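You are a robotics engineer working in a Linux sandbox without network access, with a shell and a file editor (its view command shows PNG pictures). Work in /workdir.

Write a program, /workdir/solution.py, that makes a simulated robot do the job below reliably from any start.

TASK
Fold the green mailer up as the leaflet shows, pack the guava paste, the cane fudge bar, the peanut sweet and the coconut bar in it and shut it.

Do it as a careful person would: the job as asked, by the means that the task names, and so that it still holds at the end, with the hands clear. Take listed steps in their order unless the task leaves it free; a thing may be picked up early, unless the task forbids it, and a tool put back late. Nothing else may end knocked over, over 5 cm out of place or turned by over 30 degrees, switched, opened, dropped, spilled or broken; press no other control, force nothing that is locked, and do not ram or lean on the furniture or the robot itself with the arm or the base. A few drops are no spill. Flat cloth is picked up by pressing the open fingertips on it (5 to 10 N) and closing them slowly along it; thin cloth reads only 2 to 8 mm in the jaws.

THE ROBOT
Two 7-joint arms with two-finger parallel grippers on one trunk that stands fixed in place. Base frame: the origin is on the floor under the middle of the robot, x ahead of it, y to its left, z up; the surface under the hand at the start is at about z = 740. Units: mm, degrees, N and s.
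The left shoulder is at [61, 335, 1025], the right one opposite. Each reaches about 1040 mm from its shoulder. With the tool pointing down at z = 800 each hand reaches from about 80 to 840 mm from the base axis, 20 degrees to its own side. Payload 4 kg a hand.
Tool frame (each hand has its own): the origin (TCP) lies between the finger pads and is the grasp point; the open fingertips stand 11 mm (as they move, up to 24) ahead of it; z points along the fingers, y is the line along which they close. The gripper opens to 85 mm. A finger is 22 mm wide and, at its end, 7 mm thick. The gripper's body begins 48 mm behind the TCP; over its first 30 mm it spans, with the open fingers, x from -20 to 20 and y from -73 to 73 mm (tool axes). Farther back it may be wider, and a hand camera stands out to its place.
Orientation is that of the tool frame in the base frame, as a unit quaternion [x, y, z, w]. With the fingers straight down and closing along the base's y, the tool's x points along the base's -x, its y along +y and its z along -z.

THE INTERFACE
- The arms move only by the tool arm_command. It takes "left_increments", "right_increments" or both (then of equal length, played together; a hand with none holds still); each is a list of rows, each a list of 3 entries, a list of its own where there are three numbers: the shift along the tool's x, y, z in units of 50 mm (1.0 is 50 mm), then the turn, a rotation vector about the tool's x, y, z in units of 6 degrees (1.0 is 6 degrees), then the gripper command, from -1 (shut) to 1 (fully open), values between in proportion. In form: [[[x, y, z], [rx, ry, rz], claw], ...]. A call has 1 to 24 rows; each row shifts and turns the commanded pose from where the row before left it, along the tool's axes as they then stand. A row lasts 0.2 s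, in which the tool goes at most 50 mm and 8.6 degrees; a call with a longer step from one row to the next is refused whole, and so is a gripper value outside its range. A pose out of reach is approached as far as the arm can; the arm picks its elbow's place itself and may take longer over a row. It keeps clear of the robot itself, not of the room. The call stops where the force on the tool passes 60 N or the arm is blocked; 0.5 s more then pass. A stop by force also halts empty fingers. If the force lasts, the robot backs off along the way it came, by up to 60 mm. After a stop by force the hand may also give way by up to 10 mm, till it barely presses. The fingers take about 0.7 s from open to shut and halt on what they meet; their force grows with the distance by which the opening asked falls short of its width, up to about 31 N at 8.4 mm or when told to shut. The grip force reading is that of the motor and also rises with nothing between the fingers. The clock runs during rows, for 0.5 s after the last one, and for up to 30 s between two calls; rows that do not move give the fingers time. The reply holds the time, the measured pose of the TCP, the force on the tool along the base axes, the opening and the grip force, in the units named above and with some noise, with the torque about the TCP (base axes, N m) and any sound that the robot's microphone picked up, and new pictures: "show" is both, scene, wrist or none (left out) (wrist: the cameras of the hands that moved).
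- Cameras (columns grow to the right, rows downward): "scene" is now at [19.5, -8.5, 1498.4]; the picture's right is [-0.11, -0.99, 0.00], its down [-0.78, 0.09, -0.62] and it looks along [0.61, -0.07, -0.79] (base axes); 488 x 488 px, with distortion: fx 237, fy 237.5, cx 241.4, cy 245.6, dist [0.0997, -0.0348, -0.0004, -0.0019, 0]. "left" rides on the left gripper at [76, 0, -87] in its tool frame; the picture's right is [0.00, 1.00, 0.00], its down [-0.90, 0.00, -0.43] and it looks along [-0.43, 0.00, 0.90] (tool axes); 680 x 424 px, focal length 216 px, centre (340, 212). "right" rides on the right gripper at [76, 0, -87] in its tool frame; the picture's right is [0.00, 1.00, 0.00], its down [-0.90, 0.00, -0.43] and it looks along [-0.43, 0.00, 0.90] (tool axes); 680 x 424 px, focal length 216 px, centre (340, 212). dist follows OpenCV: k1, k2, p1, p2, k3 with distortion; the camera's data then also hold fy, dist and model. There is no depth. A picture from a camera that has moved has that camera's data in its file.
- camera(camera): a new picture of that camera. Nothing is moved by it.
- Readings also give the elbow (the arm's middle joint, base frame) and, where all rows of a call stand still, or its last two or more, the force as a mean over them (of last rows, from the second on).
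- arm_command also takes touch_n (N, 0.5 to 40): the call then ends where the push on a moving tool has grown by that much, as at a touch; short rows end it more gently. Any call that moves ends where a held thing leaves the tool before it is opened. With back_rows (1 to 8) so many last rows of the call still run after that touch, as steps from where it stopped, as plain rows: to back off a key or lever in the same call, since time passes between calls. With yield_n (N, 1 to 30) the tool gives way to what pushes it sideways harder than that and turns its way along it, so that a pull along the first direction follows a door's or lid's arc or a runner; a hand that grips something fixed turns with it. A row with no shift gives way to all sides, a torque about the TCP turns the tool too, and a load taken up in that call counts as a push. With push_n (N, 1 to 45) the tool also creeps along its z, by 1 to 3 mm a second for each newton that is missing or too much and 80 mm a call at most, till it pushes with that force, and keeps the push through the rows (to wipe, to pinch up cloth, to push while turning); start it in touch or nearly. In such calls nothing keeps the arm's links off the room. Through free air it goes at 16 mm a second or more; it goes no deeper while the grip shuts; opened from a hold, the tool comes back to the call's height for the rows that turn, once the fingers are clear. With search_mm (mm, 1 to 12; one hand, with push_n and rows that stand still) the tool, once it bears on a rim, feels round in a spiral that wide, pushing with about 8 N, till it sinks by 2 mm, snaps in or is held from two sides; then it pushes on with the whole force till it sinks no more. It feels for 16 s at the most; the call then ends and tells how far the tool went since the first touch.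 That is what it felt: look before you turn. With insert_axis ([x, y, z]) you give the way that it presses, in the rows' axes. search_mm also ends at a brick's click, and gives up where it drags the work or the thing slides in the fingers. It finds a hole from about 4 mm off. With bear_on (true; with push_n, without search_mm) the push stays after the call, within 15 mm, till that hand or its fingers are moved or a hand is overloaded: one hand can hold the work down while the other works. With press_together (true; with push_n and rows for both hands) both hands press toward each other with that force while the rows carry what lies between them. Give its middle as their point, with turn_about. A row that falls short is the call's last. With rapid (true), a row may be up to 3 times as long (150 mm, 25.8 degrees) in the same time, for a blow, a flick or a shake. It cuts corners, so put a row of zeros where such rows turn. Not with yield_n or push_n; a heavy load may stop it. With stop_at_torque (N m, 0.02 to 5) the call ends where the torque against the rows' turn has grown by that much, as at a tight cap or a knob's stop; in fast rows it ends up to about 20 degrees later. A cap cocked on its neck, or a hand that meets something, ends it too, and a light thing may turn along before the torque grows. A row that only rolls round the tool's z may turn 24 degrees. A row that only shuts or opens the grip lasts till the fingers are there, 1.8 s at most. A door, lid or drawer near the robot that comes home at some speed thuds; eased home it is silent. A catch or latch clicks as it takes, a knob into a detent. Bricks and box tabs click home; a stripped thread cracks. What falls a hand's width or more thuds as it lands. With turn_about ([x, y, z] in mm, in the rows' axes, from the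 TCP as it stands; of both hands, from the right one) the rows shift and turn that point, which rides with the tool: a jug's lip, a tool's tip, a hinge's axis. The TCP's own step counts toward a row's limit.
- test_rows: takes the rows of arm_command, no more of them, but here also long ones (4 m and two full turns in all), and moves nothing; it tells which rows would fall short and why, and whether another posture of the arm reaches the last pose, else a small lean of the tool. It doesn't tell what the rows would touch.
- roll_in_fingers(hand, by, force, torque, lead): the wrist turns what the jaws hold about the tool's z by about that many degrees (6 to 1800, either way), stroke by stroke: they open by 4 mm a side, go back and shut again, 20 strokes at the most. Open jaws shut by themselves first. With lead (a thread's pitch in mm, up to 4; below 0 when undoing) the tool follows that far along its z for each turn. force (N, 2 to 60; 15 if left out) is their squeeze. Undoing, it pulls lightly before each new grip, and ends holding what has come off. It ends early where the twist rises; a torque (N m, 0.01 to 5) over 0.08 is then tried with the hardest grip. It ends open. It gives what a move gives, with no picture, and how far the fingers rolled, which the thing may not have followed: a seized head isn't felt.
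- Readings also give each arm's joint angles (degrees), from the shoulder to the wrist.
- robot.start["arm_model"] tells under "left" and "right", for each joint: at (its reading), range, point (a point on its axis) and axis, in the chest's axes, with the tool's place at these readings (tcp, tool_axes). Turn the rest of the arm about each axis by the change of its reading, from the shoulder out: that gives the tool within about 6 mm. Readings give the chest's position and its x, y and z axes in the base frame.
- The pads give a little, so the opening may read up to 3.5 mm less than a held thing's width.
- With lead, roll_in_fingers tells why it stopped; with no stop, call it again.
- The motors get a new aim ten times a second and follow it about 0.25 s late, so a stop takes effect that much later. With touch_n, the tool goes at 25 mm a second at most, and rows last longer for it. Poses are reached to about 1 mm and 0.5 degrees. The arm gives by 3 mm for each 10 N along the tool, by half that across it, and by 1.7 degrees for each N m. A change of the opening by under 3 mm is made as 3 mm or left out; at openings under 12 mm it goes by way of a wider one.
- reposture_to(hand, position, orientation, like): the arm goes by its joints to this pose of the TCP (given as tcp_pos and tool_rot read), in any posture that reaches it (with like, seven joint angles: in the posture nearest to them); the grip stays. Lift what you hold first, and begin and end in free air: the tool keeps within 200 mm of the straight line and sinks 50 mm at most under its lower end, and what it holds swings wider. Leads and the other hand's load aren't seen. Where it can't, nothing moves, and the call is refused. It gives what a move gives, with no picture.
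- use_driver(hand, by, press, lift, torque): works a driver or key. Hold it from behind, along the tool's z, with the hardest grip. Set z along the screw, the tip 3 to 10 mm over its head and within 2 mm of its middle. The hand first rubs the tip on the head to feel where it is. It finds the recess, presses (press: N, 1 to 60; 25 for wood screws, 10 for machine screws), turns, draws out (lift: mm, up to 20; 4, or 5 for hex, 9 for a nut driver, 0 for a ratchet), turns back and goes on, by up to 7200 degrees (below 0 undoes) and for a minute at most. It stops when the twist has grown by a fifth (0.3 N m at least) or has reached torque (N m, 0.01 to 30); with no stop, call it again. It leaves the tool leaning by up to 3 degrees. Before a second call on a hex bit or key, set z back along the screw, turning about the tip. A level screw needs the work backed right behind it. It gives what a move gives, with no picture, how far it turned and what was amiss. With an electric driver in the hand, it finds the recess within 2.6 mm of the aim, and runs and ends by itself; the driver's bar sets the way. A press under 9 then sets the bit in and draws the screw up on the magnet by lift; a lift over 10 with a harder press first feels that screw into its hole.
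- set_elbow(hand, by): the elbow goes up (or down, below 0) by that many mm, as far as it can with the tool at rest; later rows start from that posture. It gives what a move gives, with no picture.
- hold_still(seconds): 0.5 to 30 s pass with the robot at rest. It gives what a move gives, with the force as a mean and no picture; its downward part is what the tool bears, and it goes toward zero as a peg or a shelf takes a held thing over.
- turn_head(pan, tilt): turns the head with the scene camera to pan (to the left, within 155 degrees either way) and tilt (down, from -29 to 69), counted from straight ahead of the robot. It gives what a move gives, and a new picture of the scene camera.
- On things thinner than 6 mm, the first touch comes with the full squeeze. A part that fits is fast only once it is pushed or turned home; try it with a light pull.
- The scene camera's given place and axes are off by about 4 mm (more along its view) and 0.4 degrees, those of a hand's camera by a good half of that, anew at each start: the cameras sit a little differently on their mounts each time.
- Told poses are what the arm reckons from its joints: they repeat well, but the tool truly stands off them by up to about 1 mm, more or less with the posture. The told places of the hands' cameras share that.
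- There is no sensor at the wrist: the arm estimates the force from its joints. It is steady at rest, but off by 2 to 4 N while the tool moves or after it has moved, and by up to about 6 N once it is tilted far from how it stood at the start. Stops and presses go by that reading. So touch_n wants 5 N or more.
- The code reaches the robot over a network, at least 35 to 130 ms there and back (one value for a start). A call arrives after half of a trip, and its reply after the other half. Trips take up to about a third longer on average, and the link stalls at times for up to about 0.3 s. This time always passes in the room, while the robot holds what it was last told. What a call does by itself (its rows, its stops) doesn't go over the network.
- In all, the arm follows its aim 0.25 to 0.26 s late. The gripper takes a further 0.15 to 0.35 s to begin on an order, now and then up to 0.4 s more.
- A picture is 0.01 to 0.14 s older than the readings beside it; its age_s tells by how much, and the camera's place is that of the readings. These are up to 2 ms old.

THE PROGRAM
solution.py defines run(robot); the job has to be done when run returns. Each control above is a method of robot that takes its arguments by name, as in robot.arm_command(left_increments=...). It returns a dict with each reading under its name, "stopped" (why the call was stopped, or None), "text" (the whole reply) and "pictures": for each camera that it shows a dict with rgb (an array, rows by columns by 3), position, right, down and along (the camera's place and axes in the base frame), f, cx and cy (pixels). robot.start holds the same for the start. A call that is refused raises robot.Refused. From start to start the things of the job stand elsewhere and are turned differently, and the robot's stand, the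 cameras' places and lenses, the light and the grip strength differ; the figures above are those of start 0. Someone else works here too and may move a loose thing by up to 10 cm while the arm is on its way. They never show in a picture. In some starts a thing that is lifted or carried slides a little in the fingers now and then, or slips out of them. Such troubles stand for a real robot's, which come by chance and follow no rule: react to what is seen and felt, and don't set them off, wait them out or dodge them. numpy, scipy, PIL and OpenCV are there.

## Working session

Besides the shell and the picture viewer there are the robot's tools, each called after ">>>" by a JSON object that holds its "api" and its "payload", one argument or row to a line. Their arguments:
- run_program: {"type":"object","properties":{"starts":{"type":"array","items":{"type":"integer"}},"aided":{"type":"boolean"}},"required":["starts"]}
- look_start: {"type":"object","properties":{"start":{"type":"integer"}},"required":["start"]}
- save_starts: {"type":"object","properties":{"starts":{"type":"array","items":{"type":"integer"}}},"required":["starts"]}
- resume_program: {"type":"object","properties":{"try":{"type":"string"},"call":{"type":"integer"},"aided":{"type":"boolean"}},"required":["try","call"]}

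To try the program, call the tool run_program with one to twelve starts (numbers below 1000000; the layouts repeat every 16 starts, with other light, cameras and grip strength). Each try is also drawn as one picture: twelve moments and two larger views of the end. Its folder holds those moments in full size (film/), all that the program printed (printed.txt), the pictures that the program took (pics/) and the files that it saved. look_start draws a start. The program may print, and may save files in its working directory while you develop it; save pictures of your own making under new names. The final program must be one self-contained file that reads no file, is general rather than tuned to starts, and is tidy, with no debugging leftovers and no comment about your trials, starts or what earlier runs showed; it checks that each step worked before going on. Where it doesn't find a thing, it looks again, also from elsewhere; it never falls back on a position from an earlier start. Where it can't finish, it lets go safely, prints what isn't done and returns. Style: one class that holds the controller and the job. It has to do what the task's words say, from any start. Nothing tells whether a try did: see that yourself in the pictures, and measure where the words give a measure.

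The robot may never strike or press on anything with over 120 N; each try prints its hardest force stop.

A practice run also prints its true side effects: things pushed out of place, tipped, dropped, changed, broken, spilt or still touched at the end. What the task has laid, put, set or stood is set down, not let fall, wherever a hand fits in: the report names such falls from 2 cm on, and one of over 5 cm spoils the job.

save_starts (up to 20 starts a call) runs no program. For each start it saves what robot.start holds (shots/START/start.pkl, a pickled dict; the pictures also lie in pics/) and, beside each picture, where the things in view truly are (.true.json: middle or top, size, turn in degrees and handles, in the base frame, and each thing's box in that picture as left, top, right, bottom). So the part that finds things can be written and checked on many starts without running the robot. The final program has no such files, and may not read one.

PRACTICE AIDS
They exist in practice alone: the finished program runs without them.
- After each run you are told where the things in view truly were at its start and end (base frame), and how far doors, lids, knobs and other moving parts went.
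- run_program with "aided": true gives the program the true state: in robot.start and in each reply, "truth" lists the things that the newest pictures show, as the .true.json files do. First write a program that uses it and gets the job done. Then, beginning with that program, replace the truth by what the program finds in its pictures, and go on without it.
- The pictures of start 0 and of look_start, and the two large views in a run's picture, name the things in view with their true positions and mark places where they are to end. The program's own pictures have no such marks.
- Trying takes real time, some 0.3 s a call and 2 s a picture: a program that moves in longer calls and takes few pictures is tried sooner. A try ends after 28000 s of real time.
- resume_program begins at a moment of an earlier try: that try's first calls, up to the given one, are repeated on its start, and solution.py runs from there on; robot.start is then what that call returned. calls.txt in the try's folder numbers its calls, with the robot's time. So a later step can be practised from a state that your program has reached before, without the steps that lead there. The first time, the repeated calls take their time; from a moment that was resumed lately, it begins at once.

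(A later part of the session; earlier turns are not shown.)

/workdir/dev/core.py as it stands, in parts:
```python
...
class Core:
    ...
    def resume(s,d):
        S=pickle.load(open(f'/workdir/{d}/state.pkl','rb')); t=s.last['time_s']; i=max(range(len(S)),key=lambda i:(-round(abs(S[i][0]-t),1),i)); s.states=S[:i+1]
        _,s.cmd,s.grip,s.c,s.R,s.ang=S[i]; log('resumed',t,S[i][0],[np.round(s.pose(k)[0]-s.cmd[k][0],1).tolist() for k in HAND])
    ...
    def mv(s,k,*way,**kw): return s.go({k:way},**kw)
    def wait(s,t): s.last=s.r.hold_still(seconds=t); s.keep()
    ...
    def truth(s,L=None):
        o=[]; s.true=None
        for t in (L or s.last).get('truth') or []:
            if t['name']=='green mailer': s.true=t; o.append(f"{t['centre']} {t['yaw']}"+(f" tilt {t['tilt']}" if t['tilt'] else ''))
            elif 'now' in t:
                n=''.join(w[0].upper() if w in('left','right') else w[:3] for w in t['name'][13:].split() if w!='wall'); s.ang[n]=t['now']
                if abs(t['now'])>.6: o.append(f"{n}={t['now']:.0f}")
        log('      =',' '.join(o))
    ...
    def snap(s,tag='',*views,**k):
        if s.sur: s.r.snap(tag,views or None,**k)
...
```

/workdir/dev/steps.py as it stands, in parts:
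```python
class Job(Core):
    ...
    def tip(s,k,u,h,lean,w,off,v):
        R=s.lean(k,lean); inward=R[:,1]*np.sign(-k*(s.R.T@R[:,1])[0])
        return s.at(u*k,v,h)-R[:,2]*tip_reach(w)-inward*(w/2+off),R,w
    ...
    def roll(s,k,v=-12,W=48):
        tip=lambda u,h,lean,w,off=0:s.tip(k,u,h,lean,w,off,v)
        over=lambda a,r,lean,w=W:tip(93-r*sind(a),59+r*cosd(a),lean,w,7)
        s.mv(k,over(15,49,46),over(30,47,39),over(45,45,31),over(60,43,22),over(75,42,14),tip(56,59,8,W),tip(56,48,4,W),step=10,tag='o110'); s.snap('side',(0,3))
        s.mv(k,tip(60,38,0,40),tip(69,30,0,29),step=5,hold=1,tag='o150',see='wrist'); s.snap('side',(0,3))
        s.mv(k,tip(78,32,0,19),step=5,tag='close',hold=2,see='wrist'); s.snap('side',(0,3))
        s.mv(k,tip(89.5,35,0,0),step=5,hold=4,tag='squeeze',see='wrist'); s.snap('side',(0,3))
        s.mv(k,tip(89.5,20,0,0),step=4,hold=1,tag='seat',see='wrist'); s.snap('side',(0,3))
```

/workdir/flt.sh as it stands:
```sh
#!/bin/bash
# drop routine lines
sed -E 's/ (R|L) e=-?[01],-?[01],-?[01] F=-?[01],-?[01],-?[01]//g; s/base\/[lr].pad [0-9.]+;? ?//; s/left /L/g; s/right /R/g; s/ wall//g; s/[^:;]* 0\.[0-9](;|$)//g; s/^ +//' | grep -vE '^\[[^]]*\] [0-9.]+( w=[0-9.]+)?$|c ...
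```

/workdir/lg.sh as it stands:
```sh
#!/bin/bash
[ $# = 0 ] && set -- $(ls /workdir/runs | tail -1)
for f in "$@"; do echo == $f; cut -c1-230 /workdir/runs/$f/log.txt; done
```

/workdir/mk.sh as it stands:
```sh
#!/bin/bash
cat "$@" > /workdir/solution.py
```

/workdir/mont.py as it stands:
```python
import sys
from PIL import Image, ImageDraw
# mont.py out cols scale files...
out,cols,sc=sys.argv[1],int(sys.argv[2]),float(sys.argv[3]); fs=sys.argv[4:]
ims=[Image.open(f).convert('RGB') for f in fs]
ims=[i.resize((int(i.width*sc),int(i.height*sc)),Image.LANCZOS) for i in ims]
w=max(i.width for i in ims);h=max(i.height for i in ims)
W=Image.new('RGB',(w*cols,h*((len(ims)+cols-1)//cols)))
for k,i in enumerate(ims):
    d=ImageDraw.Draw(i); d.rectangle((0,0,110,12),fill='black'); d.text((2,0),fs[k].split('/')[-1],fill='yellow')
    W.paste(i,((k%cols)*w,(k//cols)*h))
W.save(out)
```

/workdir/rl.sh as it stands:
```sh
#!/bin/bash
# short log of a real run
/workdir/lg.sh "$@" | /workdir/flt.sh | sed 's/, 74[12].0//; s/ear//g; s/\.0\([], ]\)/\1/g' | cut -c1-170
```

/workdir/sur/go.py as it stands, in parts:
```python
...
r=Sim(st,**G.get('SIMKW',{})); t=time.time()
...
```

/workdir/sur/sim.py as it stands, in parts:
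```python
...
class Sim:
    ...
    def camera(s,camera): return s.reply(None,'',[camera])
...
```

```bash
cd /workdir; ./rl.sh 016_start10 | tail -60; ls runs/016_start10 runs/016_start10/pics | head -80; cat sur/sim.py
```

```text
== 016_start10
resumed 179.4 179.4 [[-0.5, -0.1, 14.4], [1.6, 0, 0.5]]
[o110] 182.1 L e=1,2,2 F=2,-1,3 w=48.3
[o150] 183.7 L e=1,2,2 F=4,-1,3 w=29.7
= [425, -1] -91 Ltop=98 Linn=48 Lout=90 Lfro=92 Lbac=90 Rbac=91 Rfro=89 bac=86 fro=87
[close] 184.9 L e=2,2,0 F=7,-1,-2 w=19.2
= [425, -1] -91 Ltop=97 Linn=62 Lout=89 Lfro=89 Lbac=89 Rbac=91 Rfro=89 bac=86 fro=87
[squeeze] 186.5 L e=2,2,-1 F=8,0,-1 w=17.6
= [426, -1] -91 Ltop=94 Linn=68 Lout=89 Lfro=89 Lbac=89 Rbac=91 Rfro=89 bac=86 fro=87 Llidwin=2
[seat] 188.1 L e=2,2,14 F=3,-7,29 w=17.3
= [426, 0] -91 Ltop=94 Linn=68 Lout=89 Lfro=89 Lbac=89 Rbac=91 Rfro=89 bac=86 fro=87 Llidwin=2
[release] 191.5 L e=2,1,14 F=3,2,-1 w=40.5
= [426, 0] -91 Ltop=85 Linn=56 Lout=88 Lfro=89 Lbac=89 Rbac=91 Rfro=89 bac=86 fro=87
runs/016_start10:
calls.txt
film
film.png
joints.txt
log.txt
pics
printed.txt
solution.py
state.pkl

runs/016_start10/pics:
103_left.json
103_left.png
105_left.json
105_left.png
106_left.json
106_left.png
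107_left.json
107_left.png
108_left.json
108_left.png
110_left.json
110_left.png
"""Local stand-in for the robot: floating compliant hands, a creased blank, sweets."""
import numpy as np, mujoco, pickle, json, cv2, copy, os
from scipy.spatial.transform import Rotation as Rot
from scipy.spatial import ConvexHull
from kin import Arm, segdist, rotvec, rod
TH=2.5
def f(v,k=1e-3): return ' '.join(f'{x*k:.6f}' for x in np.ravel(v))
def mir(P,su=1,sv=1): return [(u*su,v*sv) for u,v in P]
def rect(a,b,c,d): return [(a,c),(b,c),(b,d),(a,d)]
EAR=[(89.5,57),(134,57),(139,60),(139,93),(115,108.3),(89.5,108.5)]
WING=[(82,114),(96,118),(110,129),(122,142),(131,160),(131,193),(82,210)]
TUCK=[(-77.5,217),(77.5,217),(77.5,251),(72.2,263.7),(59.5,269),(-59.5,269),(-72.2,263.7),(-77.5,251)]
PARTS={'base':(None,None,None,rect(-93,93,-54,54),0),
 'front wall':('base',(0,-54),(-1,0),rect(-89.5,89.5,-110,-54),180),
 'back wall':('base',(0,54),(1,0),rect(-89.5,89.5,54,112),180),
 'lid':('back wall',(0,112),(1,0),rect(-83,83,112,217),166),
 'tuck flap':('lid',(0,217),(1,0),TUCK,155)}
for n,su in(('right',1),('left',-1)):
    ax=(0,-su)
    PARTS[n+' front ear']=('front wall',(89.5*su,0),ax,mir(EAR,su,-1),52)
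    PARTS[n+' back ear']=('back wall',(89.5*su,0),ax,mir(EAR,su,1),52)
    PARTS[n+' outer wall']=('base',(93*su,0),ax,mir(rect(93,150.5,-54,54),su),108)
    PARTS[n+' wall top']=(n+' outer wall',(150.5*su,0),ax,mir(rect(150.5,157.5,-51,51),su),102)
    PARTS[n+' inner wall']=(n+' wall top',(157.5*su,0),ax,mir([(157.5,-51),(212,-48),(212,48),(157.5,51)],su),102)
    PARTS[n+' lid wing']=('lid',(82*su,0),ax,mir(WING,su),96)
SWEETS={'guava paste':((66,40,20),'.75 .15 .15'),'cane fudge bar':((64,38,20),'.5 .3 .15'),'peanut sweet':((58,38,18),'.9 .75 .1'),'coconut bar':((68,34,18),'.95 .95 .95')}
class Refused(Exception): pass
class Sim:
    Refused=Refused
    def __init__(s,start=10,pose=None,My=.25,ey=14.3,muT=.45,muC=.4,sweets=None,edge=None,law=None):
        s.st=pickle.load(open(f'/workdir/shots/{start%16}/start.pkl','rb'))
        T={t['name']:t for t in json.load(open(f'/workdir/shots/{start%16}/pics/000_scene.true.json'))['things']}
        for c in('left','right'):
            for t in json.load(open(f'/workdir/shots/{start%16}/pics/000_{c}.true.json'))['things']: T.setdefault(t['name'],t)
        pose=pose or (*T['green mailer']['centre'][:2],T['green mailer']['yaw'])
        s.edge=edge or (462 if start%16 in(11,14) else 407); s.ey=np.radians(ey); s.law=law
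        s.meshes=[]; X=[]
        def mesh(V): s.meshes.append(f'<mesh name="m{len(s.meshes)}" vertex="{f(V)}"/>'); return f'm{len(s.meshes)-1}'
        def prism(P,x0,x1): return mesh([(x,y,z) for x in(x0,x1) for y,z in P])
        def part(n):
            par,h,ax,P,L=PARTS[n]; P=np.array(P,float); area=ConvexHull(P).volume
            if len(P)==4 and 'inner' not in n and 'ear' not in n:
                g=f'type="box" pos="{f([*P.mean(0),0])}" size="{f([*np.ptp(P,axis=0)/2,TH/2])}"'
            else: g=f'type="mesh" mesh="{mesh([(u,v,w) for u,v in P for w in(-TH/2,TH/2)])}"'
            o=f'<geom name="{n}" {g} mass="{area*.5e-6}" friction="{muC}" rgba=".25 .55 .35 1" contype="1" conaffinity="7"/>'
            if par:
                k=My*L/180/s.ey
                o+=f'<joint name="{n}" pos="{f([*h,0])}" axis="{ax[0]} {ax[1]} 0" stiffness="{k}" damping="{k*.02}" armature="2e-5" frictionloss="{k*.018}" range="-60 {120 if "top" in n or "inner" in n else 178}"/>'
            else: o+='<freejoint name="base"/>'
            for c in PARTS:
                if PARTS[c][0]==n: o+=f'<body name="{c}">{part(c)}</body>'
            return o
        X.append(f'<body name="base" pos="{f([pose[0],pose[1],740+TH/2])}" euler="0 0 {pose[2]}">{part("base")}</body>')
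        for i,(n,(sz,col)) in enumerate(SWEETS.items()):
            t=T.get(n,{'centre':[600,[350,420,-400,-470][i]],'yaw':0}); c=(sweets or {}).get(n,(*t['centre'][:2],t['yaw']))
            X.append(f'<body name="{n}" pos="{f([c[0],c[1],740+sz[2]/2])}" euler="0 0 {c[2]}"><freejoint name="{n}"/><geom name="{n}" type="box" size="{f(sz,.5e-3)}" mass=".05" friction=".5" rgba="{col} 1" contype="1" conaffinity="7"/></body>')
        EQ=[];TE=[];AC=[]
        for h,ct,ca in(('left',2,5),('right',4,3)):
            G=lambda n,g,col='.15 .15 .15',mu=.5,m=.01: f'<geom name="{h[0]}.{n}" {g} rgba="{col} 1" contype="{ct}" conaffinity="{ca}" friction="{mu}" priority="1" mass="{m}"/>'
            box=lambda a,b,c,d,e,g_: f'type="box" pos="{f([(a+b)/2,(c+d)/2,(e+g_)/2])}" size="{f([(b-a)/2,(d-c)/2,(g_-e)/2])}"'
            o=G('palm','type="mesh" mesh="%s"'%mesh([(x*a,y*b,z) for x,y,z in((15,14,-60),(19.5,30,-70),(30,40,-90),(37.5,22,-103),(20,42,-103)) for a in(1,-1) for b in(1,-1)]))
            o+=G('body','type="cylinder" pos="0 0 -.1225" size=".039 .0195"')+G('wrist','type="cylinder" pos="0 0 -.245" size=".046 .103"','.8 .8 .8')
            o+=G('plug',box(-55,-30,-14,14,-118,-85))+G('cam',box(65,92,-14,14,-112,-84))+G('vis',box(35,80,-46,46,-175,-140),'.7 .7 .7')
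            for k,yaw in(('a',0),('b',180)):
                n=h[0]+k; lim='solimplimit="0.95 0.99 0.001" solreflimit="0.005 1"'
                o+=f'''<body pos="0 0 -.1384" euler="0 0 {yaw}" gravcomp="1">
 <body name="{n}d" pos="0 .0306011 .054904" gravcomp="1"><joint name="{n}d" axis="1 0 0" range="0 45.84" armature=".005" damping=".1" {lim}/>{G(k+'driver','type="mesh" mesh="%s"'%prism([(-6,-6),(-6,6),(37,2),(37,-10)],-10,10))}
  <body name="{n}c" pos="0 .0315 -.0041" gravcomp="1"><joint name="{n}c" axis="1 0 0" range="-90 0" armature=".001" {lim}/>{G(k+'coupler','type="mesh" mesh="%s"'%prism([(-5,-5),(5,-5),(11,50),(1,52)],-13.5,13.5))}</body></body>
 <body name="{n}s" pos="0 .0132 .0609" gravcomp="1"><joint name="{n}s" axis="1 0 0" range="-17 45.84" armature=".001" stiffness=".2" springref="150" damping=".00125"/>{G(k+'link','type="mesh" mesh="%s"'%prism([(-6,0),(0,-6),(43,44),(37,50),(31,46)],-19.5,19.5))}
  <body name="{n}f" pos="0 .055 .0375" gravcomp="1"><joint name="{n}f" axis="1 0 0" pos="0 -.018 .0065" range="-50 50" armature=".001" {lim}/>{G(k+'follower','type="mesh" mesh="%s"'%prism([(5,-3),(4,5),(-11,12),(-23,12),(-23,2),(0,-5)],-13.5,13.5))}
   {G(k+'back',box(-11,11,-18.5,-13.5,10,45))}{G(k+'pad',box(-11,11,-25.5,-18.5,13.5,51),'.45 .45 .45',.9)}</body></body></body>'''
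                EQ.append(f'<connect anchor="0 0 0" body1="{n}f" body2="{n}c" solimp="0.95 0.99 0.001" solref="0.005 1"/>')
            n=h[0]; EQ.append(f'<joint joint1="{n}ad" joint2="{n}bd" solimp="0.95 0.99 0.001" solref="0.005 1"/>')
            TE.append(f'<fixed name="{h}"><joint joint="{n}ad" coef=".5"/><joint joint="{n}bd" coef=".5"/></fixed>')
            AC.append(f'<position name="{h}" tendon="{h}" kp="45" kv="1.5" forcerange="-3.4 3.4"/>')
            q=s.st[h+'_tool_rot']
            X.append(f'<body name="{h}" pos="{f(s.st[h+"_tcp_pos"])}" quat="{q[3]} {q[0]} {q[1]} {q[2]}" gravcomp="1"><joint name="{h}" type="free"/><inertial pos="0 0 0" mass="2" diaginertia=".03 .03 .03"/>{o}</body>')
        xml=f'''<mujoco><option timestep=".001" cone="elliptic" impratio="10" integrator="implicitfast"><flag multiccd="enable"/></option>
<default><geom solref=".004 1" solimp=".95 .99 .001"/></default><asset>{''.join(s.meshes)}</asset><worldbody>
<geom name="table" type="box" pos="{f([s.edge+400,-300,720])}" size=".4 .85 .02" friction="{muT}" priority="1" rgba=".6 .4 .27 1" contype="1" conaffinity="7"/>
<geom name="floor" type="plane" size="3 3 .1" contype="1" conaffinity="7"/>
{''.join(X)}</worldbody><equality>{''.join(EQ)}</equality><tendon>{''.join(TE)}</tendon><actuator>{''.join(AC)}</actuator></mujoco>'''
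        s.m=m=mujoco.MjModel.from_xml_string(xml); s.d=d=mujoco.MjData(m)
        s.hinges=[n for n in PARTS if n!='base']; s.ha=np.array([m.joint(n).qposadr[0] for n in s.hinges])
        s.H={}; s.hj=np.array([m.joint(n).id for n in s.hinges]); s.k0=m.jnt_stiffness[s.hj].copy(); s.qm=np.zeros(len(s.hj)); s.keep=.67; s.close={}
        for h in('left','right'):
            j=m.joint(h); da=j.dofadr[0]; m.dof_damping[da:da+3]=130; m.dof_damping[da+3:da+6]=2.
            R=Rot.from_quat(s.st[h+'_tool_rot']).as_matrix(); p=np.array(s.st[h+'_tcp_pos'],float)
            s.H[h]=dict(b=m.body(h).id,qa=j.qposadr[0],da=da,cmd=(p,R),aim=(p.copy(),R.copy()),g=85.,ga=0.,arm=Arm(s.st,h),F=np.zeros(3),M=np.zeros(3))
        s.head=list(s.st['head pan, tilt']); s.latched={}; s.touch={}; s.warn=[]; s.faces=None; s.film=[]; s.filmdt=None; s.tf=0
        mujoco.mj_forward(m,d); s.run(.05); s.start=s.reply(None,'',[]); s.start['arm_model']=s.st['arm_model']
    def save(s,fn): pickle.dump((s.d.qpos.copy(),s.m.qpos_spring.copy(),{h:(H['cmd'],H['aim'],H['g'],H['ga'],H['arm'].q) for h,H in s.H.items()},s.latched,s.d.time,s.qm),open(fn,'wb'))
    def load(s,fn):
        q,sp,Hs,s.latched,s.d.time,s.qm=pickle.load(open(fn,'rb')); s.d.qpos[:]=q; s.m.qpos_spring[:]=sp; s.d.qvel[:]=0; s.tf=s.d.time
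        for h,v in Hs.items(): H=s.H[h]; H['cmd'],H['aim'],H['g'],H['ga'],H['arm'].q=v
        mujoco.mj_forward(s.m,s.d); s.run(.05); s.start=s.reply(None,'',[]); s.start['arm_model']=s.st['arm_model']
    def set(s,**a):
        for n,v in a.items():
            i=s.ha[s.hinges.index(n.replace('_',' '))]; s.d.qpos[i]=s.m.qpos_spring[i]=np.radians(v)
        mujoco.mj_forward(s.m,s.d)
    def pose(s,h):
        b=s.H[h]['b']; return s.d.xpos[b]*1000,s.d.xmat[b].reshape(3,3).copy()
    def run(s,T,goal=None):
        m,d=s.m,s.d; n=max(1,int(round(T/.004))); seg={}
        for h,H in s.H.items():
            p0,R0=H['aim']; p1,R1=(goal or {}).get(h,H['aim']); rv=rotvec(R0.T@R1); a=np.linalg.norm(rv)
            seg[h]=(p0,(p1-p0)/n,R0,rod(rv/a,a/n) if a>1e-9 else np.eye(3),rv/T)
            H['aim']=(p1,R1)
        Rk={h:v[2] for h,v in seg.items()}
        for i in range(n):
            for k,(h,H) in enumerate(s.H.items()):
                p0,dp,_,dR,w=seg[h]; Rk[h]=Rk[h]@dR; b=H['b']; R=d.xmat[b].reshape(3,3)
                e=p0+dp*(i+1)-d.xpos[b]*1000; F=e*(2.6,2.6,1.7); M=rotvec(Rk[h]@R.T)*34
                H['F']=-F; H['M']=-M; d.xfrc_applied[b,:3]=F+130*dp/4; d.xfrc_applied[b,3:]=M+2*(R@w)
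                ga=np.radians(40.06)-np.arcsin((H['g']/2-5.5)/57.5) if H['g']>.3 else .9
                H['ga']+=np.clip(ga-H['ga'],-.0046,.0046); d.ctrl[k]=H['ga']
            q=d.qpos[s.ha]; r=m.qpos_spring[s.ha]
            s.qm=np.maximum(s.qm,q); sb=np.maximum(s.ey,.5*s.qm)
            r=np.maximum(r,np.minimum(q-s.ey,np.where(q>0,.5*q,9))); r=r+np.maximum(0,np.minimum(q-s.ey,s.keep*(q-.297))-r)*.004/8*(q>0); r=np.minimum(r,q+sb)
            m.qpos_spring[s.ha]=r; m.jnt_stiffness[s.hj]=s.k0*s.ey/sb*np.interp(s.qm,[.5,1.],[1,.8])
            for side in s.latched:
                for x in(' outer wall',' wall top',' inner wall'): m.qpos_spring[s.ha[s.hinges.index(side+x)]]=np.pi/2
            mujoco.mj_step(m,d,4)
            if i%10==0: s.contacts()
        if s.filmdt and d.time>=s.tf: s.tf=d.time+s.filmdt; s.snap()
    def contacts(s):
        m,d=s.m,s.d; c6=np.zeros(6); now={}
        for i in range(d.ncon):
            c=d.contact[i]; a,b=m.geom(c.geom1).name,m.geom(c.geom2).name
            if (a in PARTS or a in SWEETS) and b=='table' or (b in PARTS or b in SWEETS) and a=='table': continue
            mujoco.mj_contactForce(m,d,i,c6); k=tuple(sorted(x[:2]+x[3:] if x[1]=='.' and x[2] in'ab' and x[2:] not in('body',) else x for x in(a,b))); now[k]=now.get(k,0)+c6[0]
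        for k,v in now.items(): s.touch[k]=max(s.touch.get(k,0),v)
        B=d.body('base')
        for side,su in(('left',-1),('right',1)):
            I=d.body(side+' inner wall'); t=B.xmat.reshape(3,3).T@(I.xpos+I.xmat.reshape(3,3)@np.array([.212*su,0,0])-B.xpos)*1000
            if side not in s.latched and t[2]<6 and 84.5<t[0]*su<90: s.latched[side]=1; s.warn.append('click '+side)
    def angles(s): return {n:float(np.degrees(s.d.qpos[a])) for n,a in zip(s.hinges,s.ha)}
    def truth(s):
        o=[]
        for n in['base',*SWEETS]:
            b=s.d.body(n); R=b.xmat.reshape(3,3)
            o.append(dict(name='green mailer' if n=='base' else n,centre=np.round(b.xpos*1000,1).tolist(),yaw=round(float(np.degrees(np.arctan2(R[1,0],R[0,0]))),1),tilt=round(float(np.degrees(np.arccos(min(1,R[2,2])))),1)))
        return o+[dict(name='green mailer '+n,now=round(a,1)) for n,a in s.angles().items()]
    def cam(s,c):
        if c=='scene':
            pan,tilt=np.radians(s.head); al=np.array([np.cos(pan)*np.cos(tilt),np.sin(pan)*np.cos(tilt),-np.sin(tilt)]); r=np.array([np.sin(pan),-np.cos(pan),0])
            return dict(position=np.array([19.5,-8.5,1498.4]),right=r,down=np.cross(al,r),along=al,f=237.,cx=244.,cy=244.,size=(488,488))
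        p,R=s.pose(c); a=np.radians(25.5)
        return dict(position=p+R@[76,0,-87],right=R[:,1],down=R@[-np.cos(a),0,-np.sin(a)],along=R@[-np.sin(a),0,np.cos(a)],f=216.,cx=340.,cy=212.,size=(680,424))
    def reply(s,stopped,text,cams):
        o=dict(stopped=stopped,time_s=round(s.d.time,1),text=text,truth=s.truth(),pictures={})
        for h,H in s.H.items():
            p,R=s.pose(h); w=np.linalg.norm(s.d.geom(h[0]+'.apad').xpos-s.d.geom(h[0]+'.bpad').xpos)*1000-7
            o.update({h+'_tcp_pos':np.round(p,1).tolist(),h+'_tool_rot':Rot.from_matrix(R).as_quat().tolist(),h+'_force':np.round(H['F'],1).tolist(),h+'_wrist_torque':np.round(H['M'],2).tolist(),h+'_gripper_width':round(max(0.,float(w)),1),h+'_gripper_force':round(float(s.d.actuator(h).force[0])/.11,1),h+'_joint angles':np.round(np.degrees(H['arm'].q),1).tolist(),h+'_elbow':np.round(H['arm'].fk(H['arm'].q)[2][3]).tolist()})
        for c in cams:
            C=s.cam(c); C['rgb']=s.render(C,edges=False) if s.images else None; o['pictures'][c]=C
        big=[f'{a}/{b} {v:.1f}' for (a,b),v in s.touch.items() if v>.3]
        if big: o['text']+='\ncontacts: '+'; '.join(big)
        if s.warn: o['text']+='\nWARN '+'; '.join(dict.fromkeys(s.warn))
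        if s.close: o['text']+='\nnear: '+'; '.join(f'{k} {v:.0f}' for k,v in s.close.items())
        s.touch={}; s.warn=[]; s.close={}
        return o
    images=False
    def camera(s,camera): return s.reply(None,'',[camera])
    def hold_still(s,seconds): s.run(seconds); return s.reply(None,'',[])
    def turn_head(s,pan,tilt): s.head=[pan,tilt]; return s.reply(None,'',['scene'])
    def arm_command(s,left_increments=None,right_increments=None,show=None,touch_n=None,**kw):
        rows={h:v for h,v in(('left',left_increments),('right',right_increments)) if v}; stop=None; F0={h:s.H[h]['F'].copy() for h in rows}; worst={}; near=1e9; gap=(20,'')
        for i in range(len(next(iter(rows.values())))):
            old={h:s.H[h]['cmd'] for h in rows}
            for h,v in rows.items():
                H=s.H[h]; p,R=H['cmd']; a,b,g=v[i]
                if np.linalg.norm(a)>1.0001 or np.linalg.norm(b)*6>(24.01 if abs(b[0])+abs(b[1])<1e-9 else 8.601) or abs(g)>1: raise Refused('row too long')
                H['cmd']=(p+R@np.array(a)*50,R@Rot.from_rotvec(np.radians(np.array(b)*6)).as_matrix()); H['g']=(g+1)*42.5
                A=H['arm']; A.q,ep,er=A.ik(*H['cmd'])
                if ep>1 or er>.5: worst[h]=f'{h} UNREACHED {ep:.0f}mm {er:.0f}deg'
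                for k in np.nonzero(np.minimum(A.q-A.lim[:,0],A.lim[:,1]-A.q)<.03)[0]: s.warn.append(f'{h} j{k+1} limit')
                for a_,b_,r_ in A.caps():
                    for P in(a_,b_):
                        if P[0]>s.edge-r_ and P[2]<745+r_: s.warn.append(f'{h} arm near table')
            near=min(near,*[segdist(a,b,c,e)-r1-r2 for a,b,r1 in s.H['left']['arm'].caps() for c,e,r2 in s.H['right']['arm'].caps()])
            L=max(np.linalg.norm(s.H[h]['cmd'][0]-old[h][0]) for h in rows); T=max(.2,L/25) if touch_n else .2; n=int(round(T/.04))
            for k in range(1,n+1):
                s.run(.04,{h:(old[h][0]+(s.H[h]['cmd'][0]-old[h][0])*k/n,old[h][1]@Rot.from_rotvec(rotvec(old[h][1].T@s.H[h]['cmd'][1])*k/n).as_matrix()) for h in rows})
                for h in rows:
                    dp=s.H[h]['cmd'][0]-old[h][0]
                    if np.linalg.norm(s.H[h]['F'])>60: stop='force'
                    if touch_n and dp.any() and -(s.H[h]['F']-F0[h])@dp/np.linalg.norm(dp)>touch_n: stop='touch'
                if stop: break
            gap=min(gap,s.handgap()); s.clear()
            if stop:
                for h in rows: s.H[h]['cmd']=s.pose(h); s.H[h]['aim']=s.pose(h)
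                break
        s.run(.3); s.warn+=list(worst.values())
        if near<25: s.warn.append(f'arms {near:.0f}mm apart')
        if gap[0]<12: s.warn.append(f'hands {gap[0]:.0f}mm apart {gap[1]}')
        return s.reply(stop,'',{'both':['scene',*rows],'scene':['scene'],'wrist':list(rows)}.get(show,[]))
    def clear(s):
        m=s.m
        if not hasattr(s,'cg'): s.cg=([i for i in range(m.ngeom) if m.geom(i).name[1:2]=='.' and m.geom(i).name[3:] not in('pad','back')],[i for i in range(m.ngeom) if m.geom(i).name in(*PARTS,*SWEETS,'table')])
        X=s.d.geom_xpos; rb=m.geom_rbound; A,B=map(np.array,s.cg)
        for i,j in zip(*np.nonzero(np.linalg.norm(X[A][:,None]-X[B],axis=2)-rb[A][:,None]-rb[B]<.006)):
            g=mujoco.mj_geomDistance(m,s.d,A[i],B[j],.006,None)*1000
            if g<5.9: k=m.geom(A[i]).name+'/'+m.geom(B[j]).name; s.close[k]=min(g,s.close.get(k,9))
    def handgap(s):
        if not hasattr(s,'hg'): s.hg=[[i for i in range(s.m.ngeom) if s.m.geom(i).name.startswith(x)] for x in('l.','r.')]
        best=(20,''); X=s.d.geom_xpos; rb=s.m.geom_rbound
        for i in s.hg[0]:
            for j in s.hg[1]:
                if np.linalg.norm(X[i]-X[j])-rb[i]-rb[j]<.02:
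                    best=min(best,(mujoco.mj_geomDistance(s.m,s.d,i,j,.02,None)*1000,s.m.geom(i).name+'/'+s.m.geom(j).name))
        return best
    def geomfaces(s):
        m=s.m; out=[]
        for i in range(m.ngeom):
            t=m.geom_type[i]; z=m.geom_size[i]
            if t==0: continue
            if t==6: V=np.array([(a,b,c) for a in(-1,1) for b in(-1,1) for c in(-1,1)])*z
            elif t==5: V=np.array([(np.cos(a)*z[0],np.sin(a)*z[0],c*z[1]) for a in np.arange(12)*np.pi/6 for c in(-1,1)])
            else: k=m.geom_dataid[i]; V=m.mesh_vert[m.mesh_vertadr[k]:m.mesh_vertadr[k]+m.mesh_vertnum[k]].astype(float)
            E=ConvexHull(V*1000).equations; E=E[np.unique(np.round(E,3),axis=0,return_index=True)[1]]; out.append((i,V*1000,E))
        return out
    def render(s,C,edges=True,skip=()):
        if s.faces is None: s.faces=s.geomfaces()
        W,Hh=C['size']; Z=np.full((Hh,W),1e9,np.float32); I=np.full((Hh,W,3),95,np.float32); ID=np.zeros((Hh,W),np.int32); A=np.array([C['right'],C['down'],C['along']])
        for i,V,E in s.faces:
            if s.m.geom(i).name in skip: continue
            R=A@s.d.geom_xmat[i].reshape(3,3); t=A@(s.d.geom_xpos[i]*1000-C['position']); P=V@R.T+t
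            if P[:,2].max()<1: continue
            if P[:,2].min()<1: x0,x1,y0,y1=0,W,0,Hh
            else:
                u=C['cx']+C['f']*P[:,0]/P[:,2]; v=C['cy']+C['f']*P[:,1]/P[:,2]; x0,x1,y0,y1=int(max(0,u.min()-1)),int(min(W,u.max()+2)),int(max(0,v.min()-1)),int(min(Hh,v.max()+2))
                if x0>=x1 or y0>=y1: continue
            N=(E[:,:3]@R.T).astype(np.float32); c=(E[:,3]-N@t).astype(np.float32)
            if (c<=0).all(): continue
            xs=((np.arange(x0,x1)+.5-C['cx'])/C['f']).astype(np.float32); ys=((np.arange(y0,y1)+.5-C['cy'])/C['f']).astype(np.float32)
            den=N[:,0,None,None]*xs[None,None]+N[:,1,None,None]*ys[None,:,None]+N[:,2,None,None]; den[den==0]=1e-9; T=-c[:,None,None]/den
            Tin=np.where(den<0,T,-1e9); k=Tin.argmax(0); tin=Tin.max(0); tout=np.where(den>0,T,1e9).min(0)
            hit=(tin<tout)&(tin>1)&(tin<Z[y0:y1,x0:x1]); Z[y0:y1,x0:x1][hit]=tin[hit]; ID[y0:y1,x0:x1][hit]=i*100+k[hit]+1
            col=s.m.geom_rgba[i,:3]*255+(np.array([25,25,70]) if edges and s.m.geom(i).name[:2]=='l.' else np.array([70,25,25]) if edges and s.m.geom(i).name[:2]=='r.' else 0)
            I[y0:y1,x0:x1][hit]=((.75+.4*(N@A@np.array([-.35,.25,.9])))[:,None]*col)[k[hit]]
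        if edges: I[1:,1:][(ID[1:,1:]!=ID[:-1,1:])|(ID[1:,1:]!=ID[1:,:-1])]*=.45
        return np.clip(I,0,255).astype(np.uint8)
    def view(s,az,el,at=None,span=420,size=(400,330)):
        at=s.d.body('base').xpos*1000+[0,0,70] if at is None else np.array(at,float); a,e=np.radians([az,el])
        al=np.array([np.cos(a)*np.cos(e),np.sin(a)*np.cos(e),-np.sin(e)]); r=np.array([np.sin(a),-np.cos(a),0])
        return s.render(dict(position=at-al*3000,right=r,down=np.cross(al,r),along=al,f=3000*size[0]/span,cx=size[0]/2,cy=size[1]/2,size=size))
    views=[(40,25)]
    def snap(s,tag='',views=None,**k):
        for v in views or s.views:
            im=s.view(*v,**k) if not isinstance(v,str) else cv2.resize(s.render(s.cam(v)),(400,330 if v=='scene' else 250))
            im=np.ascontiguousarray(np.pad(im,((0,330-im.shape[0]),(0,0),(0,0)))); cv2.putText(im,f'{s.d.time:.1f} {tag}',(3,14),0,.5,(255,255,0),1); s.film.append(im)
    def sheet(s,fn,cols=4):
        F=s.film+[s.film[0]*0]*(-len(s.film)%cols); cv2.imwrite(fn,np.vstack([np.hstack(F[i:i+cols]) for i in range(0,len(F),cols)])[...,::-1])
```

```bash
cd /workdir; python3 mont.py tmp/m.png 2 1.0 runs/016_start10/pics/{105,106,107,108}_left.png; ./rl.sh 014_start10 | tail -40; ./rl.sh 015_start10 | tail -30
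```

```text
== 014_start10
resumed 165.8 165.8 [[0.4, 0, 0.3], [1.9, 0.5, 0.8]]
= [449, 1] -89 Rlidwin=8 Llidwin=1 Rfro=78 Rbac=81 Lbac=82
[over] 167.9 L e=-1,2,1 F=2,-1,0
[press] 169.1 R e=0,1,8 F=2,-2,15 L e=-1,1,8 F=-1,-4,16
[slide] 170.1 R e=0,7,8 F=1,6,15 L e=-0,7,8 F=1,5,11
= [433, 0] -90 Rbac=81 Lbac=82 Rfro=78 Lfro=81
[slide] 170.9 R e=-0,8,8 F=1,6,15 L e=-0,8,8 F=0,7,14
= [428, 0] -90 Rbac=81 Lbac=82 Rfro=78 Lfro=81
[up] 171.9 L e=-1,1,1 F=3,-2,-2
[up] 174.7 L e=-1,1,1 F=2,-1,-2
[to hold] 176.5 L e=-0,2,1 F=2,1,-1
[hold] 177.7 L e=-0,1,15 F=-2,-5,29
= [426, 0] -90 Lbac=82 Lfro=81 bac=82 fro=84 lid=1 Llidwin=1 Rbac=81 Rfro=78
[90] 184.7 R e=0,0,0 F=1,2,1
= [426, 0] -90 Rinn=7 Rtop=8 Lbac=82 Lfro=81 bac=80 fro=80 Rlidwin=8 Rout=83 Rfro=88
[open] 186.3 R e=0,0,1 F=1,2,1 w=48.3
= [426, 0] -90 Rinn=5 Rtop=6 Lbac=82 Lfro=81 bac=80 fro=80 Rout=85 Rfro=88 Rlidwin=8
[o60] 188.4 R e=0,0,2 F=1,1,2 w=48.3
= [426, 0] -90 Rtop=47 Rinn=13 Rout=91 Lbac=82 Rfro=92 Lfro=81 bac=80 fro=80 Rbac=92 Rlidwin=8
[o110] 189.7 R e=-0,1,2 F=0,-0,2 w=48.9
= [426, 0] -90 Rtop=58 Rinn=54 Rout=90 Rfro=91 Rbac=91 Lbac=82 Lfro=81 bac=81 fro=81
= [426, 0] -90 Rtop=71 Rinn=78 Rout=88 Rfro=89 Rbac=89 Lbac=82 Lfro=81 bac=81 fro=81
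[close] 193.1 R e=0,0,1 F=-3,0,1 w=16.7
= [426, 0] -90 Rinn=101 Rout=89 Rtop=71 Rfro=89 Rbac=89 Lbac=82 Lfro=81 bac=81 fro=81
[squeeze] 194.9 R e=1,-0,2 F=2,-3,3 w=9.2
= [426, 0] -90 Rinn=111 Rout=90 Rtop=69 Rfro=90 Rbac=90 Lbac=82 Lfro=81 bac=81 fro=81
[release] 197.2 R e=1,-1,2 F=-2,-1,0 w=25.7
= [426, 0] -90 Rinn=104 Rout=89 Rtop=64 Rfro=89 Rbac=89 Lbac=82 Lfro=81 bac=82 fro=82
= [426, 0] -90 Rinn=60 Lbac=82 Lfro=81 bac=82 fro=82 Rtop=38 Rlidwin=8 Rfro=81 Rout=51
[open] 179.4 L e=0,2,1 F=0,-1,1 w=48.3
= [425, -1] -91 Linn=5 Ltop=6 Rbac=91 Rfro=89 bac=84 fro=87 Llidwin=2 Lout=85 Lfro=92 Lbac=91
[o60] 181.6 L e=1,2,1 F=-1,0,1 w=48.3
= [425, -1] -91 Ltop=48 Linn=14 Lout=90 Rbac=91 Lfro=92 Rfro=89 bac=84 fro=87 Lbac=91 Llidwin=2
[o110] 182.9 L e=1,2,2 F=1,1,2 w=48.3
= [425, -1] -91 Ltop=92 Linn=14 Lout=90 Lfro=92 Lbac=91 Rbac=91 Rfro=89 bac=84 fro=87 Llidwin=2
[o150] 184.5 L e=1,3,2 F=4,-1,1 w=27.3
= [425, -1] -91 Ltop=97 Linn=53 Lout=90 Lfro=92 Lbac=90 Rbac=91 Rfro=89 bac=85 fro=87 Llidwin=2
[close] 186.1 L e=4,2,7 F=7,-2,14 w=21.3
= [425, -1] -91 Ltop=98 Linn=63 Lout=89 Lfro=89 Lbac=89 Rbac=91 Rfro=89 bac=86 fro=87 Llidwin=2
[squeeze] 187.9 L e=4,3,9 F=5,-3,19 w=20.8
= [426, -1] -91 Ltop=96 Linn=65 Lout=89 Lfro=89 Lbac=89 Rbac=91 Rfro=89 bac=86 fro=87 Llidwin=2 lid=1
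= [425, -1] -91 Ltop=96 Linn=66 Lout=89 Lfro=89 Lbac=89 Llidwin=2 fro=87 bac=86 lid=1 Rlidwin=8
[90] 197.2 R e=1,-1,-0 F=0,2,-0
= [426, -1] -91 Ltop=93 Linn=69 Lout=89 Lfro=89 Rinn=6 Rtop=6 Rlidwin=8 Rout=83 Llidwin=1 Rfro=89 fro=87
[open] 198.9 R e=1,-1,-0 F=-0,2,1 w=48.1
= [426, -1] -91 Ltop=93 Linn=70 Lout=89 Lfro=89 Rinn=5 Rtop=5 Rlidwin=8 Rout=85 Rfro=89 Rbac=91 Llidwin=1
[o60] 200.9 R e=1,-0,2 F=1,0,2 w=48.1
= [426, -1] -91 Ltop=92 Linn=70 Lout=89 Lfro=89 Rtop=47 Rinn=14 Rout=90 Rfro=90 Rlidwin=8 Rbac=91 Llidwin=1
= [426, -1] -91 Ltop=92 Rtop=97 Linn=71 Lout=89 Lfro=89 Rinn=11 Rout=90 Rfro=90 Lbac=89 Rbac=90 Rlidwin=8
[o150] 203.9 R e=0,-0,1 F=-1,-1,2 w=29.7
= [426, -1] -91 Ltop=91 Rtop=98 Linn=72 Lout=89 Rinn=51 Rout=90 Lfro=89 Rfro=90 Lbac=89 Rbac=90 Rlidwin=8
[close] 205.5 R e=-4,-0,7 F=-5,-3,14 w=21.3
= [426, -1] -91 Ltop=91 Rtop=98 Linn=72 Lout=89 Rinn=61 Rout=90 Rfro=90 Lfro=89 Lbac=89 Rbac=90 Llidwin=1
[squeeze] 207.3 R e=-4,-0,9 F=-4,-4,17 w=20.8
= [426, -1] -91 Ltop=90 Rtop=98 Linn=73 Lout=89 Rinn=63 Rout=89 Rfro=89 Lfro=89 Lbac=89 Rbac=89 Llidwin=1 fro=87
[release] 210.7 R e=-4,-1,9 F=-1,-1,-1 w=25.7 L e=3,1,9 F=3,1,1 w=25.1
= [424, -1] -90 Ltop=89 Rtop=96 Linn=72 Lout=89 Rinn=60 Rout=89 Rfro=89 Lfro=89 Lbac=89 Rbac=89 Llidwin=1 Rlidwin=8
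[up] 211.8 R e=1,-0,1 F=-2,-0,-1 w=25.9 L e=1,1,1 F=3,-1,-2 w=25.1
= [395, -1, 793] -92 tilt 48 Lfro=89 Rfro=89 Ltop=88 Rtop=96 Lout=89 Linn=76 Rinn=62 Rout=89 fro=87 Rlidwin=8 Llidwin=1
```

View /workdir/tmp/m.png

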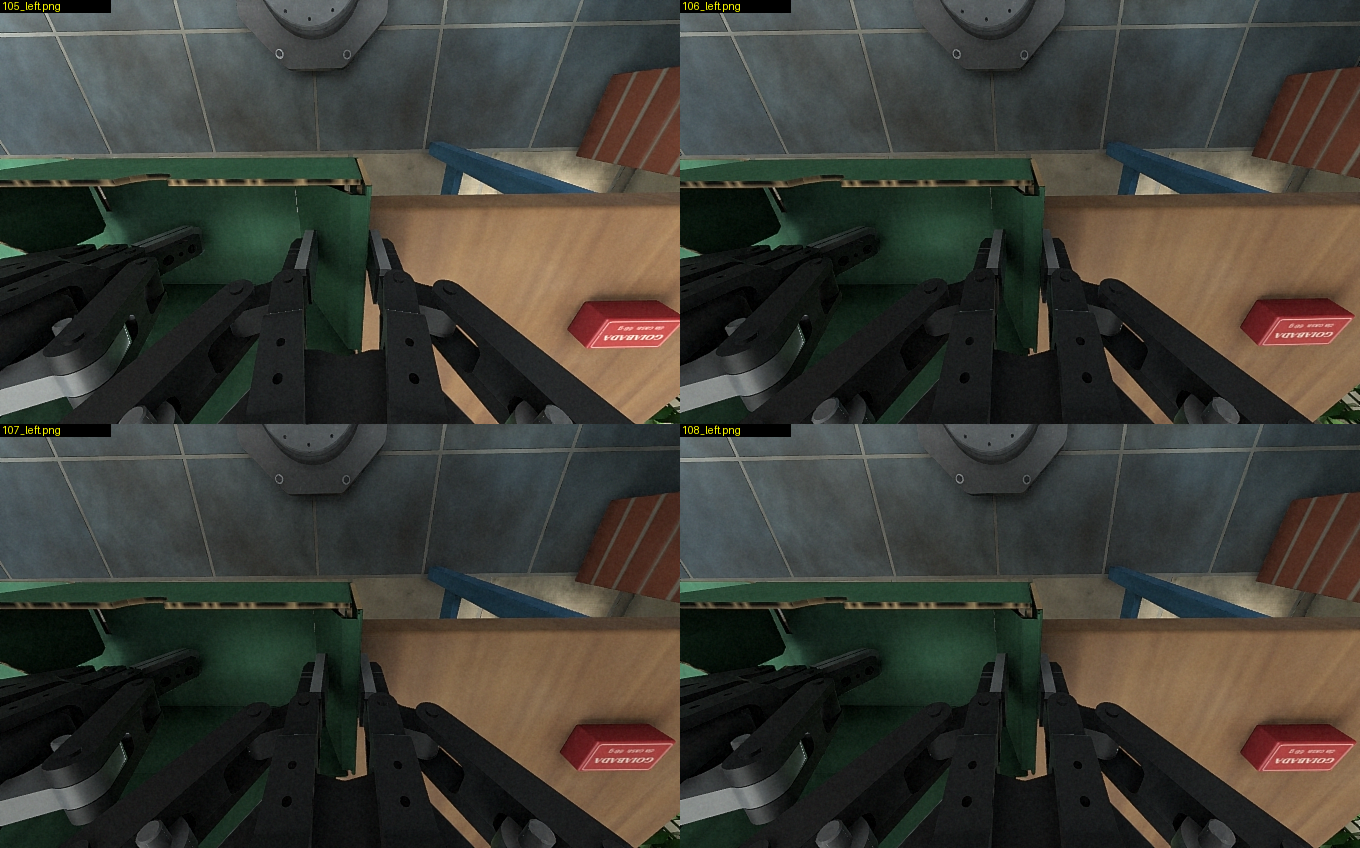

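```bash
cd /workdir; cat dev/r5.py sur/go.py; ls tmp/s_start10; python3 - <<'E'
import re
p='dev/steps.py'; t=open(p).read()
i=t.index("        s.mv(k,tip(60,38,0,40)")
t=t[:i]+'''        s.mv(k,tip(55,35,0,44),tip(56,23,0,41),step=6,hold=1,tag='o140',see='wrist'); s.snap('side',(0,3))
        s.mv(k,tip(62,16,0,34),tip(69,12,0,26),step=4,tag='o160',hold=2,see='wrist'); s.snap('side',(0,3))
        s.mv(k,tip(77,11,0,18),step=4,tag='o170',hold=2,see='wrist'); s.snap('side',(0,3))
        s.mv(k,tip(89.5,10,0,0),step=5,hold=4,tag='squeeze',see='wrist'); s.snap('side',(0,3))
'''
open(p,'w').write(t)
E
cat > dev/r6.py <<'E'
def run(robot):
    j=Job(robot); j.resume('runs/015_start10'); j.roll(-1)
    j.wait(2); j.truth(j.r.camera(camera='left'))
    j.mv(-1,(None,None,12),hold=4,tag='ease',see='wrist')
    j.mv(-1,(None,None,16),hold=4,tag='ease',see='wrist')
    j.mv(-1,(None,None,40),hold=4,tag='release',see='wrist')
E
./mk.sh dev/core.py dev/steps.py dev/r6.py
```

```text
import os,mujoco
WA=float(os.environ.get('WA',80))
SIMKW=dict(pose=(455,0,-89))
def setup(r):
    r.set(front_wall=WA,back_wall=WA)
    for i,n in enumerate(r.hinges): r.qm[i]=1.75*r.d.qpos[r.ha[i]]
    r.run(.3); r.start=r.reply(None,'',[])
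def run(robot):
    j=Job(robot); j.look(None)
    j.mv(1,j.touch((230,-10,130),-UP,j.lean(1,15))); j.hold(-1)
    m,d=robot.m,robot.d; c6=np.zeros(6)
    for i in range(d.ncon):
        c=d.contact[i]; mujoco.mj_contactForce(m,d,i,c6)
        if c6[0]>.3: log(m.geom(c.geom1).name,m.geom(c.geom2).name,np.round(j.R.T@(c.pos*1000-j.c)),round(c6[0],1),c.friction[0])
    robot.filmdt=.3; robot.views=[(0,89),(90,5)]
    j.ear(1,-1)
# go.py start file.py...  : run an experiment on the stand-in
import sys,os,time; sys.path.insert(0,'/workdir/sur')
from sim import *
st=int(sys.argv[1]); d=f'/workdir/tmp/s_start{st}'; os.makedirs(d,exist_ok=True)
src=''.join(open(x).read() for x in sys.argv[2:]); os.chdir(d); open('log.txt','w').close()
G={}; exec(compile(src,'prog','exec'),G)
r=Sim(st,**G.get('SIMKW',{})); t=time.time()
if 'setup' in G: G['setup'](r)
try: G['run'](r)
finally:
    if r.film: r.sheet('/workdir/tmp/f.png',G.get('COLS',4))
    print('real',round(time.time()-t))
ears.pkl
ears1.pkl
joints.txt
log.txt
side1.pkl
sides.pkl
state.pkl
walls.pkl
```

>>> {"api": "resume_program", "payload": {
  "try": "015_start10",
  "call": 81,
  "aided": true
}}

```text
start 10: the program ran to its end; ended at 199 s after 10 calls; force stops 0; side effects: sweet box is still touched; picture: runs/017_start10/film.png
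truly, at the start (base frame, mm): green mailer middle [569.0, -45.0, 741.0], turned -87.0 degrees; guava paste middle [524.0, 336.0, 750.0], turned -89.0 degrees; green mailer inside top [573.0, -44.0, 743.0], turned -87.0 degrees; cane fudge bar middle [772.0, 323.0, 750.0], turned -90.0 degrees; peanut sweet middle [505.0, -361.0, 749.0], turned 149.0 degrees; coconut bar middle [772.0, -266.0, 749.0], turned 136.0 degrees; green mailer right front ear middle [494.0, -163.0, 741.0], turned to -0.0 degrees (shut 90.0, open 0.0); green mailer right inner wall middle [580.0, -231.0, 741.0], turned to 0.0 degrees (shut 90.0, open 0.0); green mailer right wall top middle [578.0, -199.0, 741.0], turned to 0.0 degrees (shut 90.0, open 0.0); green mailer right outer wall middle [576.0, -167.0, 741.0], turned to -0.0 degrees (shut 90.0, open 0.0); green mailer left inner wall middle [559.0, 142.0, 741.0], turned to 0.0 degrees (shut 90.0, open 0.0); green mailer right back ear middle [657.0, -154.0, 741.0], turned to 0.0 degrees (shut 90.0, open 0.0); green mailer front wall middle [487.0, -49.0, 741.0], turned to 0.0 degrees (shut 90.0, open 0.0); green mailer left wall top middle [561.0, 110.0, 741.0], turned to 0.0 degrees (shut 90.0, open 0.0); green mailer left front ear middle [482.0, 64.0, 741.0], turned to -0.0 degrees (shut 90.0, open 0.0); green mailer left outer wall middle [563.0, 78.0, 741.0], turned to -0.0 degrees (shut 90.0, open 0.0)
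truly, at the end (base frame, mm): green mailer middle [425.0, -1.0, 741.0], turned -91.0 degrees; guava paste middle [524.0, 336.0, 750.0], turned -89.0 degrees; green mailer inside top [429.0, -1.0, 743.0], turned -91.0 degrees; peanut sweet middle [505.0, -361.0, 749.0], turned 149.0 degrees; green mailer left inner wall middle [426.0, 86.0, 773.0], turned to 102.4 degrees (shut 90.0, open 0.0); green mailer left outer wall middle [426.0, 93.0, 771.0], turned to 89.6 degrees (shut 90.0, open 0.0); green mailer left front ear middle [394.0, 90.0, 770.0], turned to 89.5 degrees (shut 90.0, open 0.0); green mailer left wall top middle [426.0, 90.0, 800.0], turned to 76.7 degrees (shut 90.0, open 0.0); green mailer left back ear middle [459.0, 89.0, 771.0], turned to 89.5 degrees (shut 90.0, open 0.0); green mailer right back ear middle [457.0, -91.0, 771.0], turned to 90.6 degrees (shut 90.0, open 0.0); green mailer right front ear middle [393.0, -90.0, 770.0], turned to 89.3 degrees (shut 90.0, open 0.0); green mailer back wall middle [481.0, -1.0, 771.0], turned to 85.7 degrees (shut 90.0, open 0.0); green mailer front wall middle [370.0, 0.0, 770.0], turned to 86.9 degrees (shut 90.0, open 0.0); green mailer right outer wall middle [424.0, -123.0, 742.0], turned to 0.0 degrees (shut 90.0, open 0.0); green mailer left lid wing middle [487.0, 102.0, 852.0], turned to 1.4 degrees (shut 90.0, open 0.0); green mailer lid middle [487.0, -1.0, 852.0], turned to 0.9 degrees (shut 90.0, open 0.0)
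truly, parts that move: green mailer right front ear turns from 90 (shut) to 0 (open) degrees: -0 at the start, -0 to 89.3 on the way, 89.3 at the end; green mailer right inner wall turns from 90 (shut) to 0 (open) degrees: 0 at the start, 0 to 0 on the way, 0 at the end; green mailer right wall top turns from 90 (shut) to 0 (open) degrees: 0 at the start, 0 to 0 on the way, 0 at the end; green mailer right outer wall turns from 90 (shut) to 0 (open) degrees: -0 at the start, -0 to -0 on the way, 0 at the end; green mailer left inner wall turns from 90 (shut) to 0 (open) degrees: 0 at the start, 0 to 108.3 on the way, 102.4 at the end; green mailer right back ear turns from 90 (shut) to 0 (open) degrees: 0 at the start, 0 to 90.6 on the way, 90.6 at the end; green mailer front wall turns from 90 (shut) to 0 (open) degrees: 0 at the start, 0 to 87 on the way, 86.9 at the end; green mailer left wall top turns from 90 (shut) to 0 (open) degrees: 0 at the start, 0 to 97.6 on the way, 76.7 at the end
```

```bash
cd /workdir; ./rl.sh 017_start10 | tail -60; ls runs/017_start10/pics/*.png
```

```text
== 017_start10
resumed 179.4 179.4 [[-0.5, -0.1, 14.4], [1.6, 0, 0.5]]
[o110] 182.1 L e=1,2,2 F=1,-1,4 w=48.3
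[o140] 183.7 L e=0,2,1 F=3,-1,2 w=41.6
= [425, -1] -91 Linn=43 Ltop=96 Lout=90 Lfro=92 Lbac=90 Rbac=91 Rfro=89 bac=85 fro=87 Llidwin=2
[o160] 185.6 L e=0,2,1 F=3,1,0 w=26.5
>> stopped in row 5 (Lhand): the held thing Lthe tool; the commanded pose is now the measured one
= [425, -1] -90 Linn=61 Lout=90 Lfro=92 Ltop=98 Lbac=90 Rbac=91 Rfro=89 bac=86 fro=87 Llidwin=2
[o170] 187.6 L e=1,2,2 F=3,-0,5 w=22.4
= [425, 0] -91 Linn=76 Lout=89 Lfro=89 Ltop=88 Lbac=89 Rbac=91 Rfro=89 bac=86 fro=87 Llidwin=2
[squeeze] 189.2 L e=-1,2,4 F=-1,-0,9 w=9.7
= [425, -1] -91 Linn=108 Lout=90 Lfro=90 Ltop=72 Lbac=90 Rbac=91 Rfro=89 bac=86 fro=87 Llidwin=2
= [425, -1] -91 Linn=108 Lout=90 Lfro=90 Ltop=72 Lbac=90 Rbac=91 Rfro=89 bac=86 fro=87 Llidwin=2
[ease] 194.6 L e=-1,1,4 F=3,1,0 w=12.4
= [425, -1] -91 Linn=103 Lout=90 Lfro=90 Ltop=76 Lbac=90 Rbac=91 Rfro=89 bac=86 fro=87 Llidwin=2
[ease] 196.2 L e=-1,1,4 F=3,1,0 w=16.5
= [425, -1] -91 Linn=103 Lout=90 Lfro=90 Ltop=76 Lbac=90 Rbac=91 Rfro=89 bac=86 fro=87 Llidwin=1
[release] 198.6 L e=-1,1,4 F=3,1,0 w=40.5
= [425, -1] -91 Linn=102 Lout=90 Lfro=90 Ltop=77 Lbac=90 Rbac=91 Rfro=89 bac=86 fro=87 Llidwin=1
runs/017_start10/pics/104_left.png
runs/017_start10/pics/106_left.png
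runs/017_start10/pics/107_left.png
runs/017_start10/pics/108_left.png
runs/017_start10/pics/110_left.png
runs/017_start10/pics/112_left.png
runs/017_start10/pics/113_left.png
runs/017_start10/pics/114_left.png
runs/017_start10/pics/115_left.png
```

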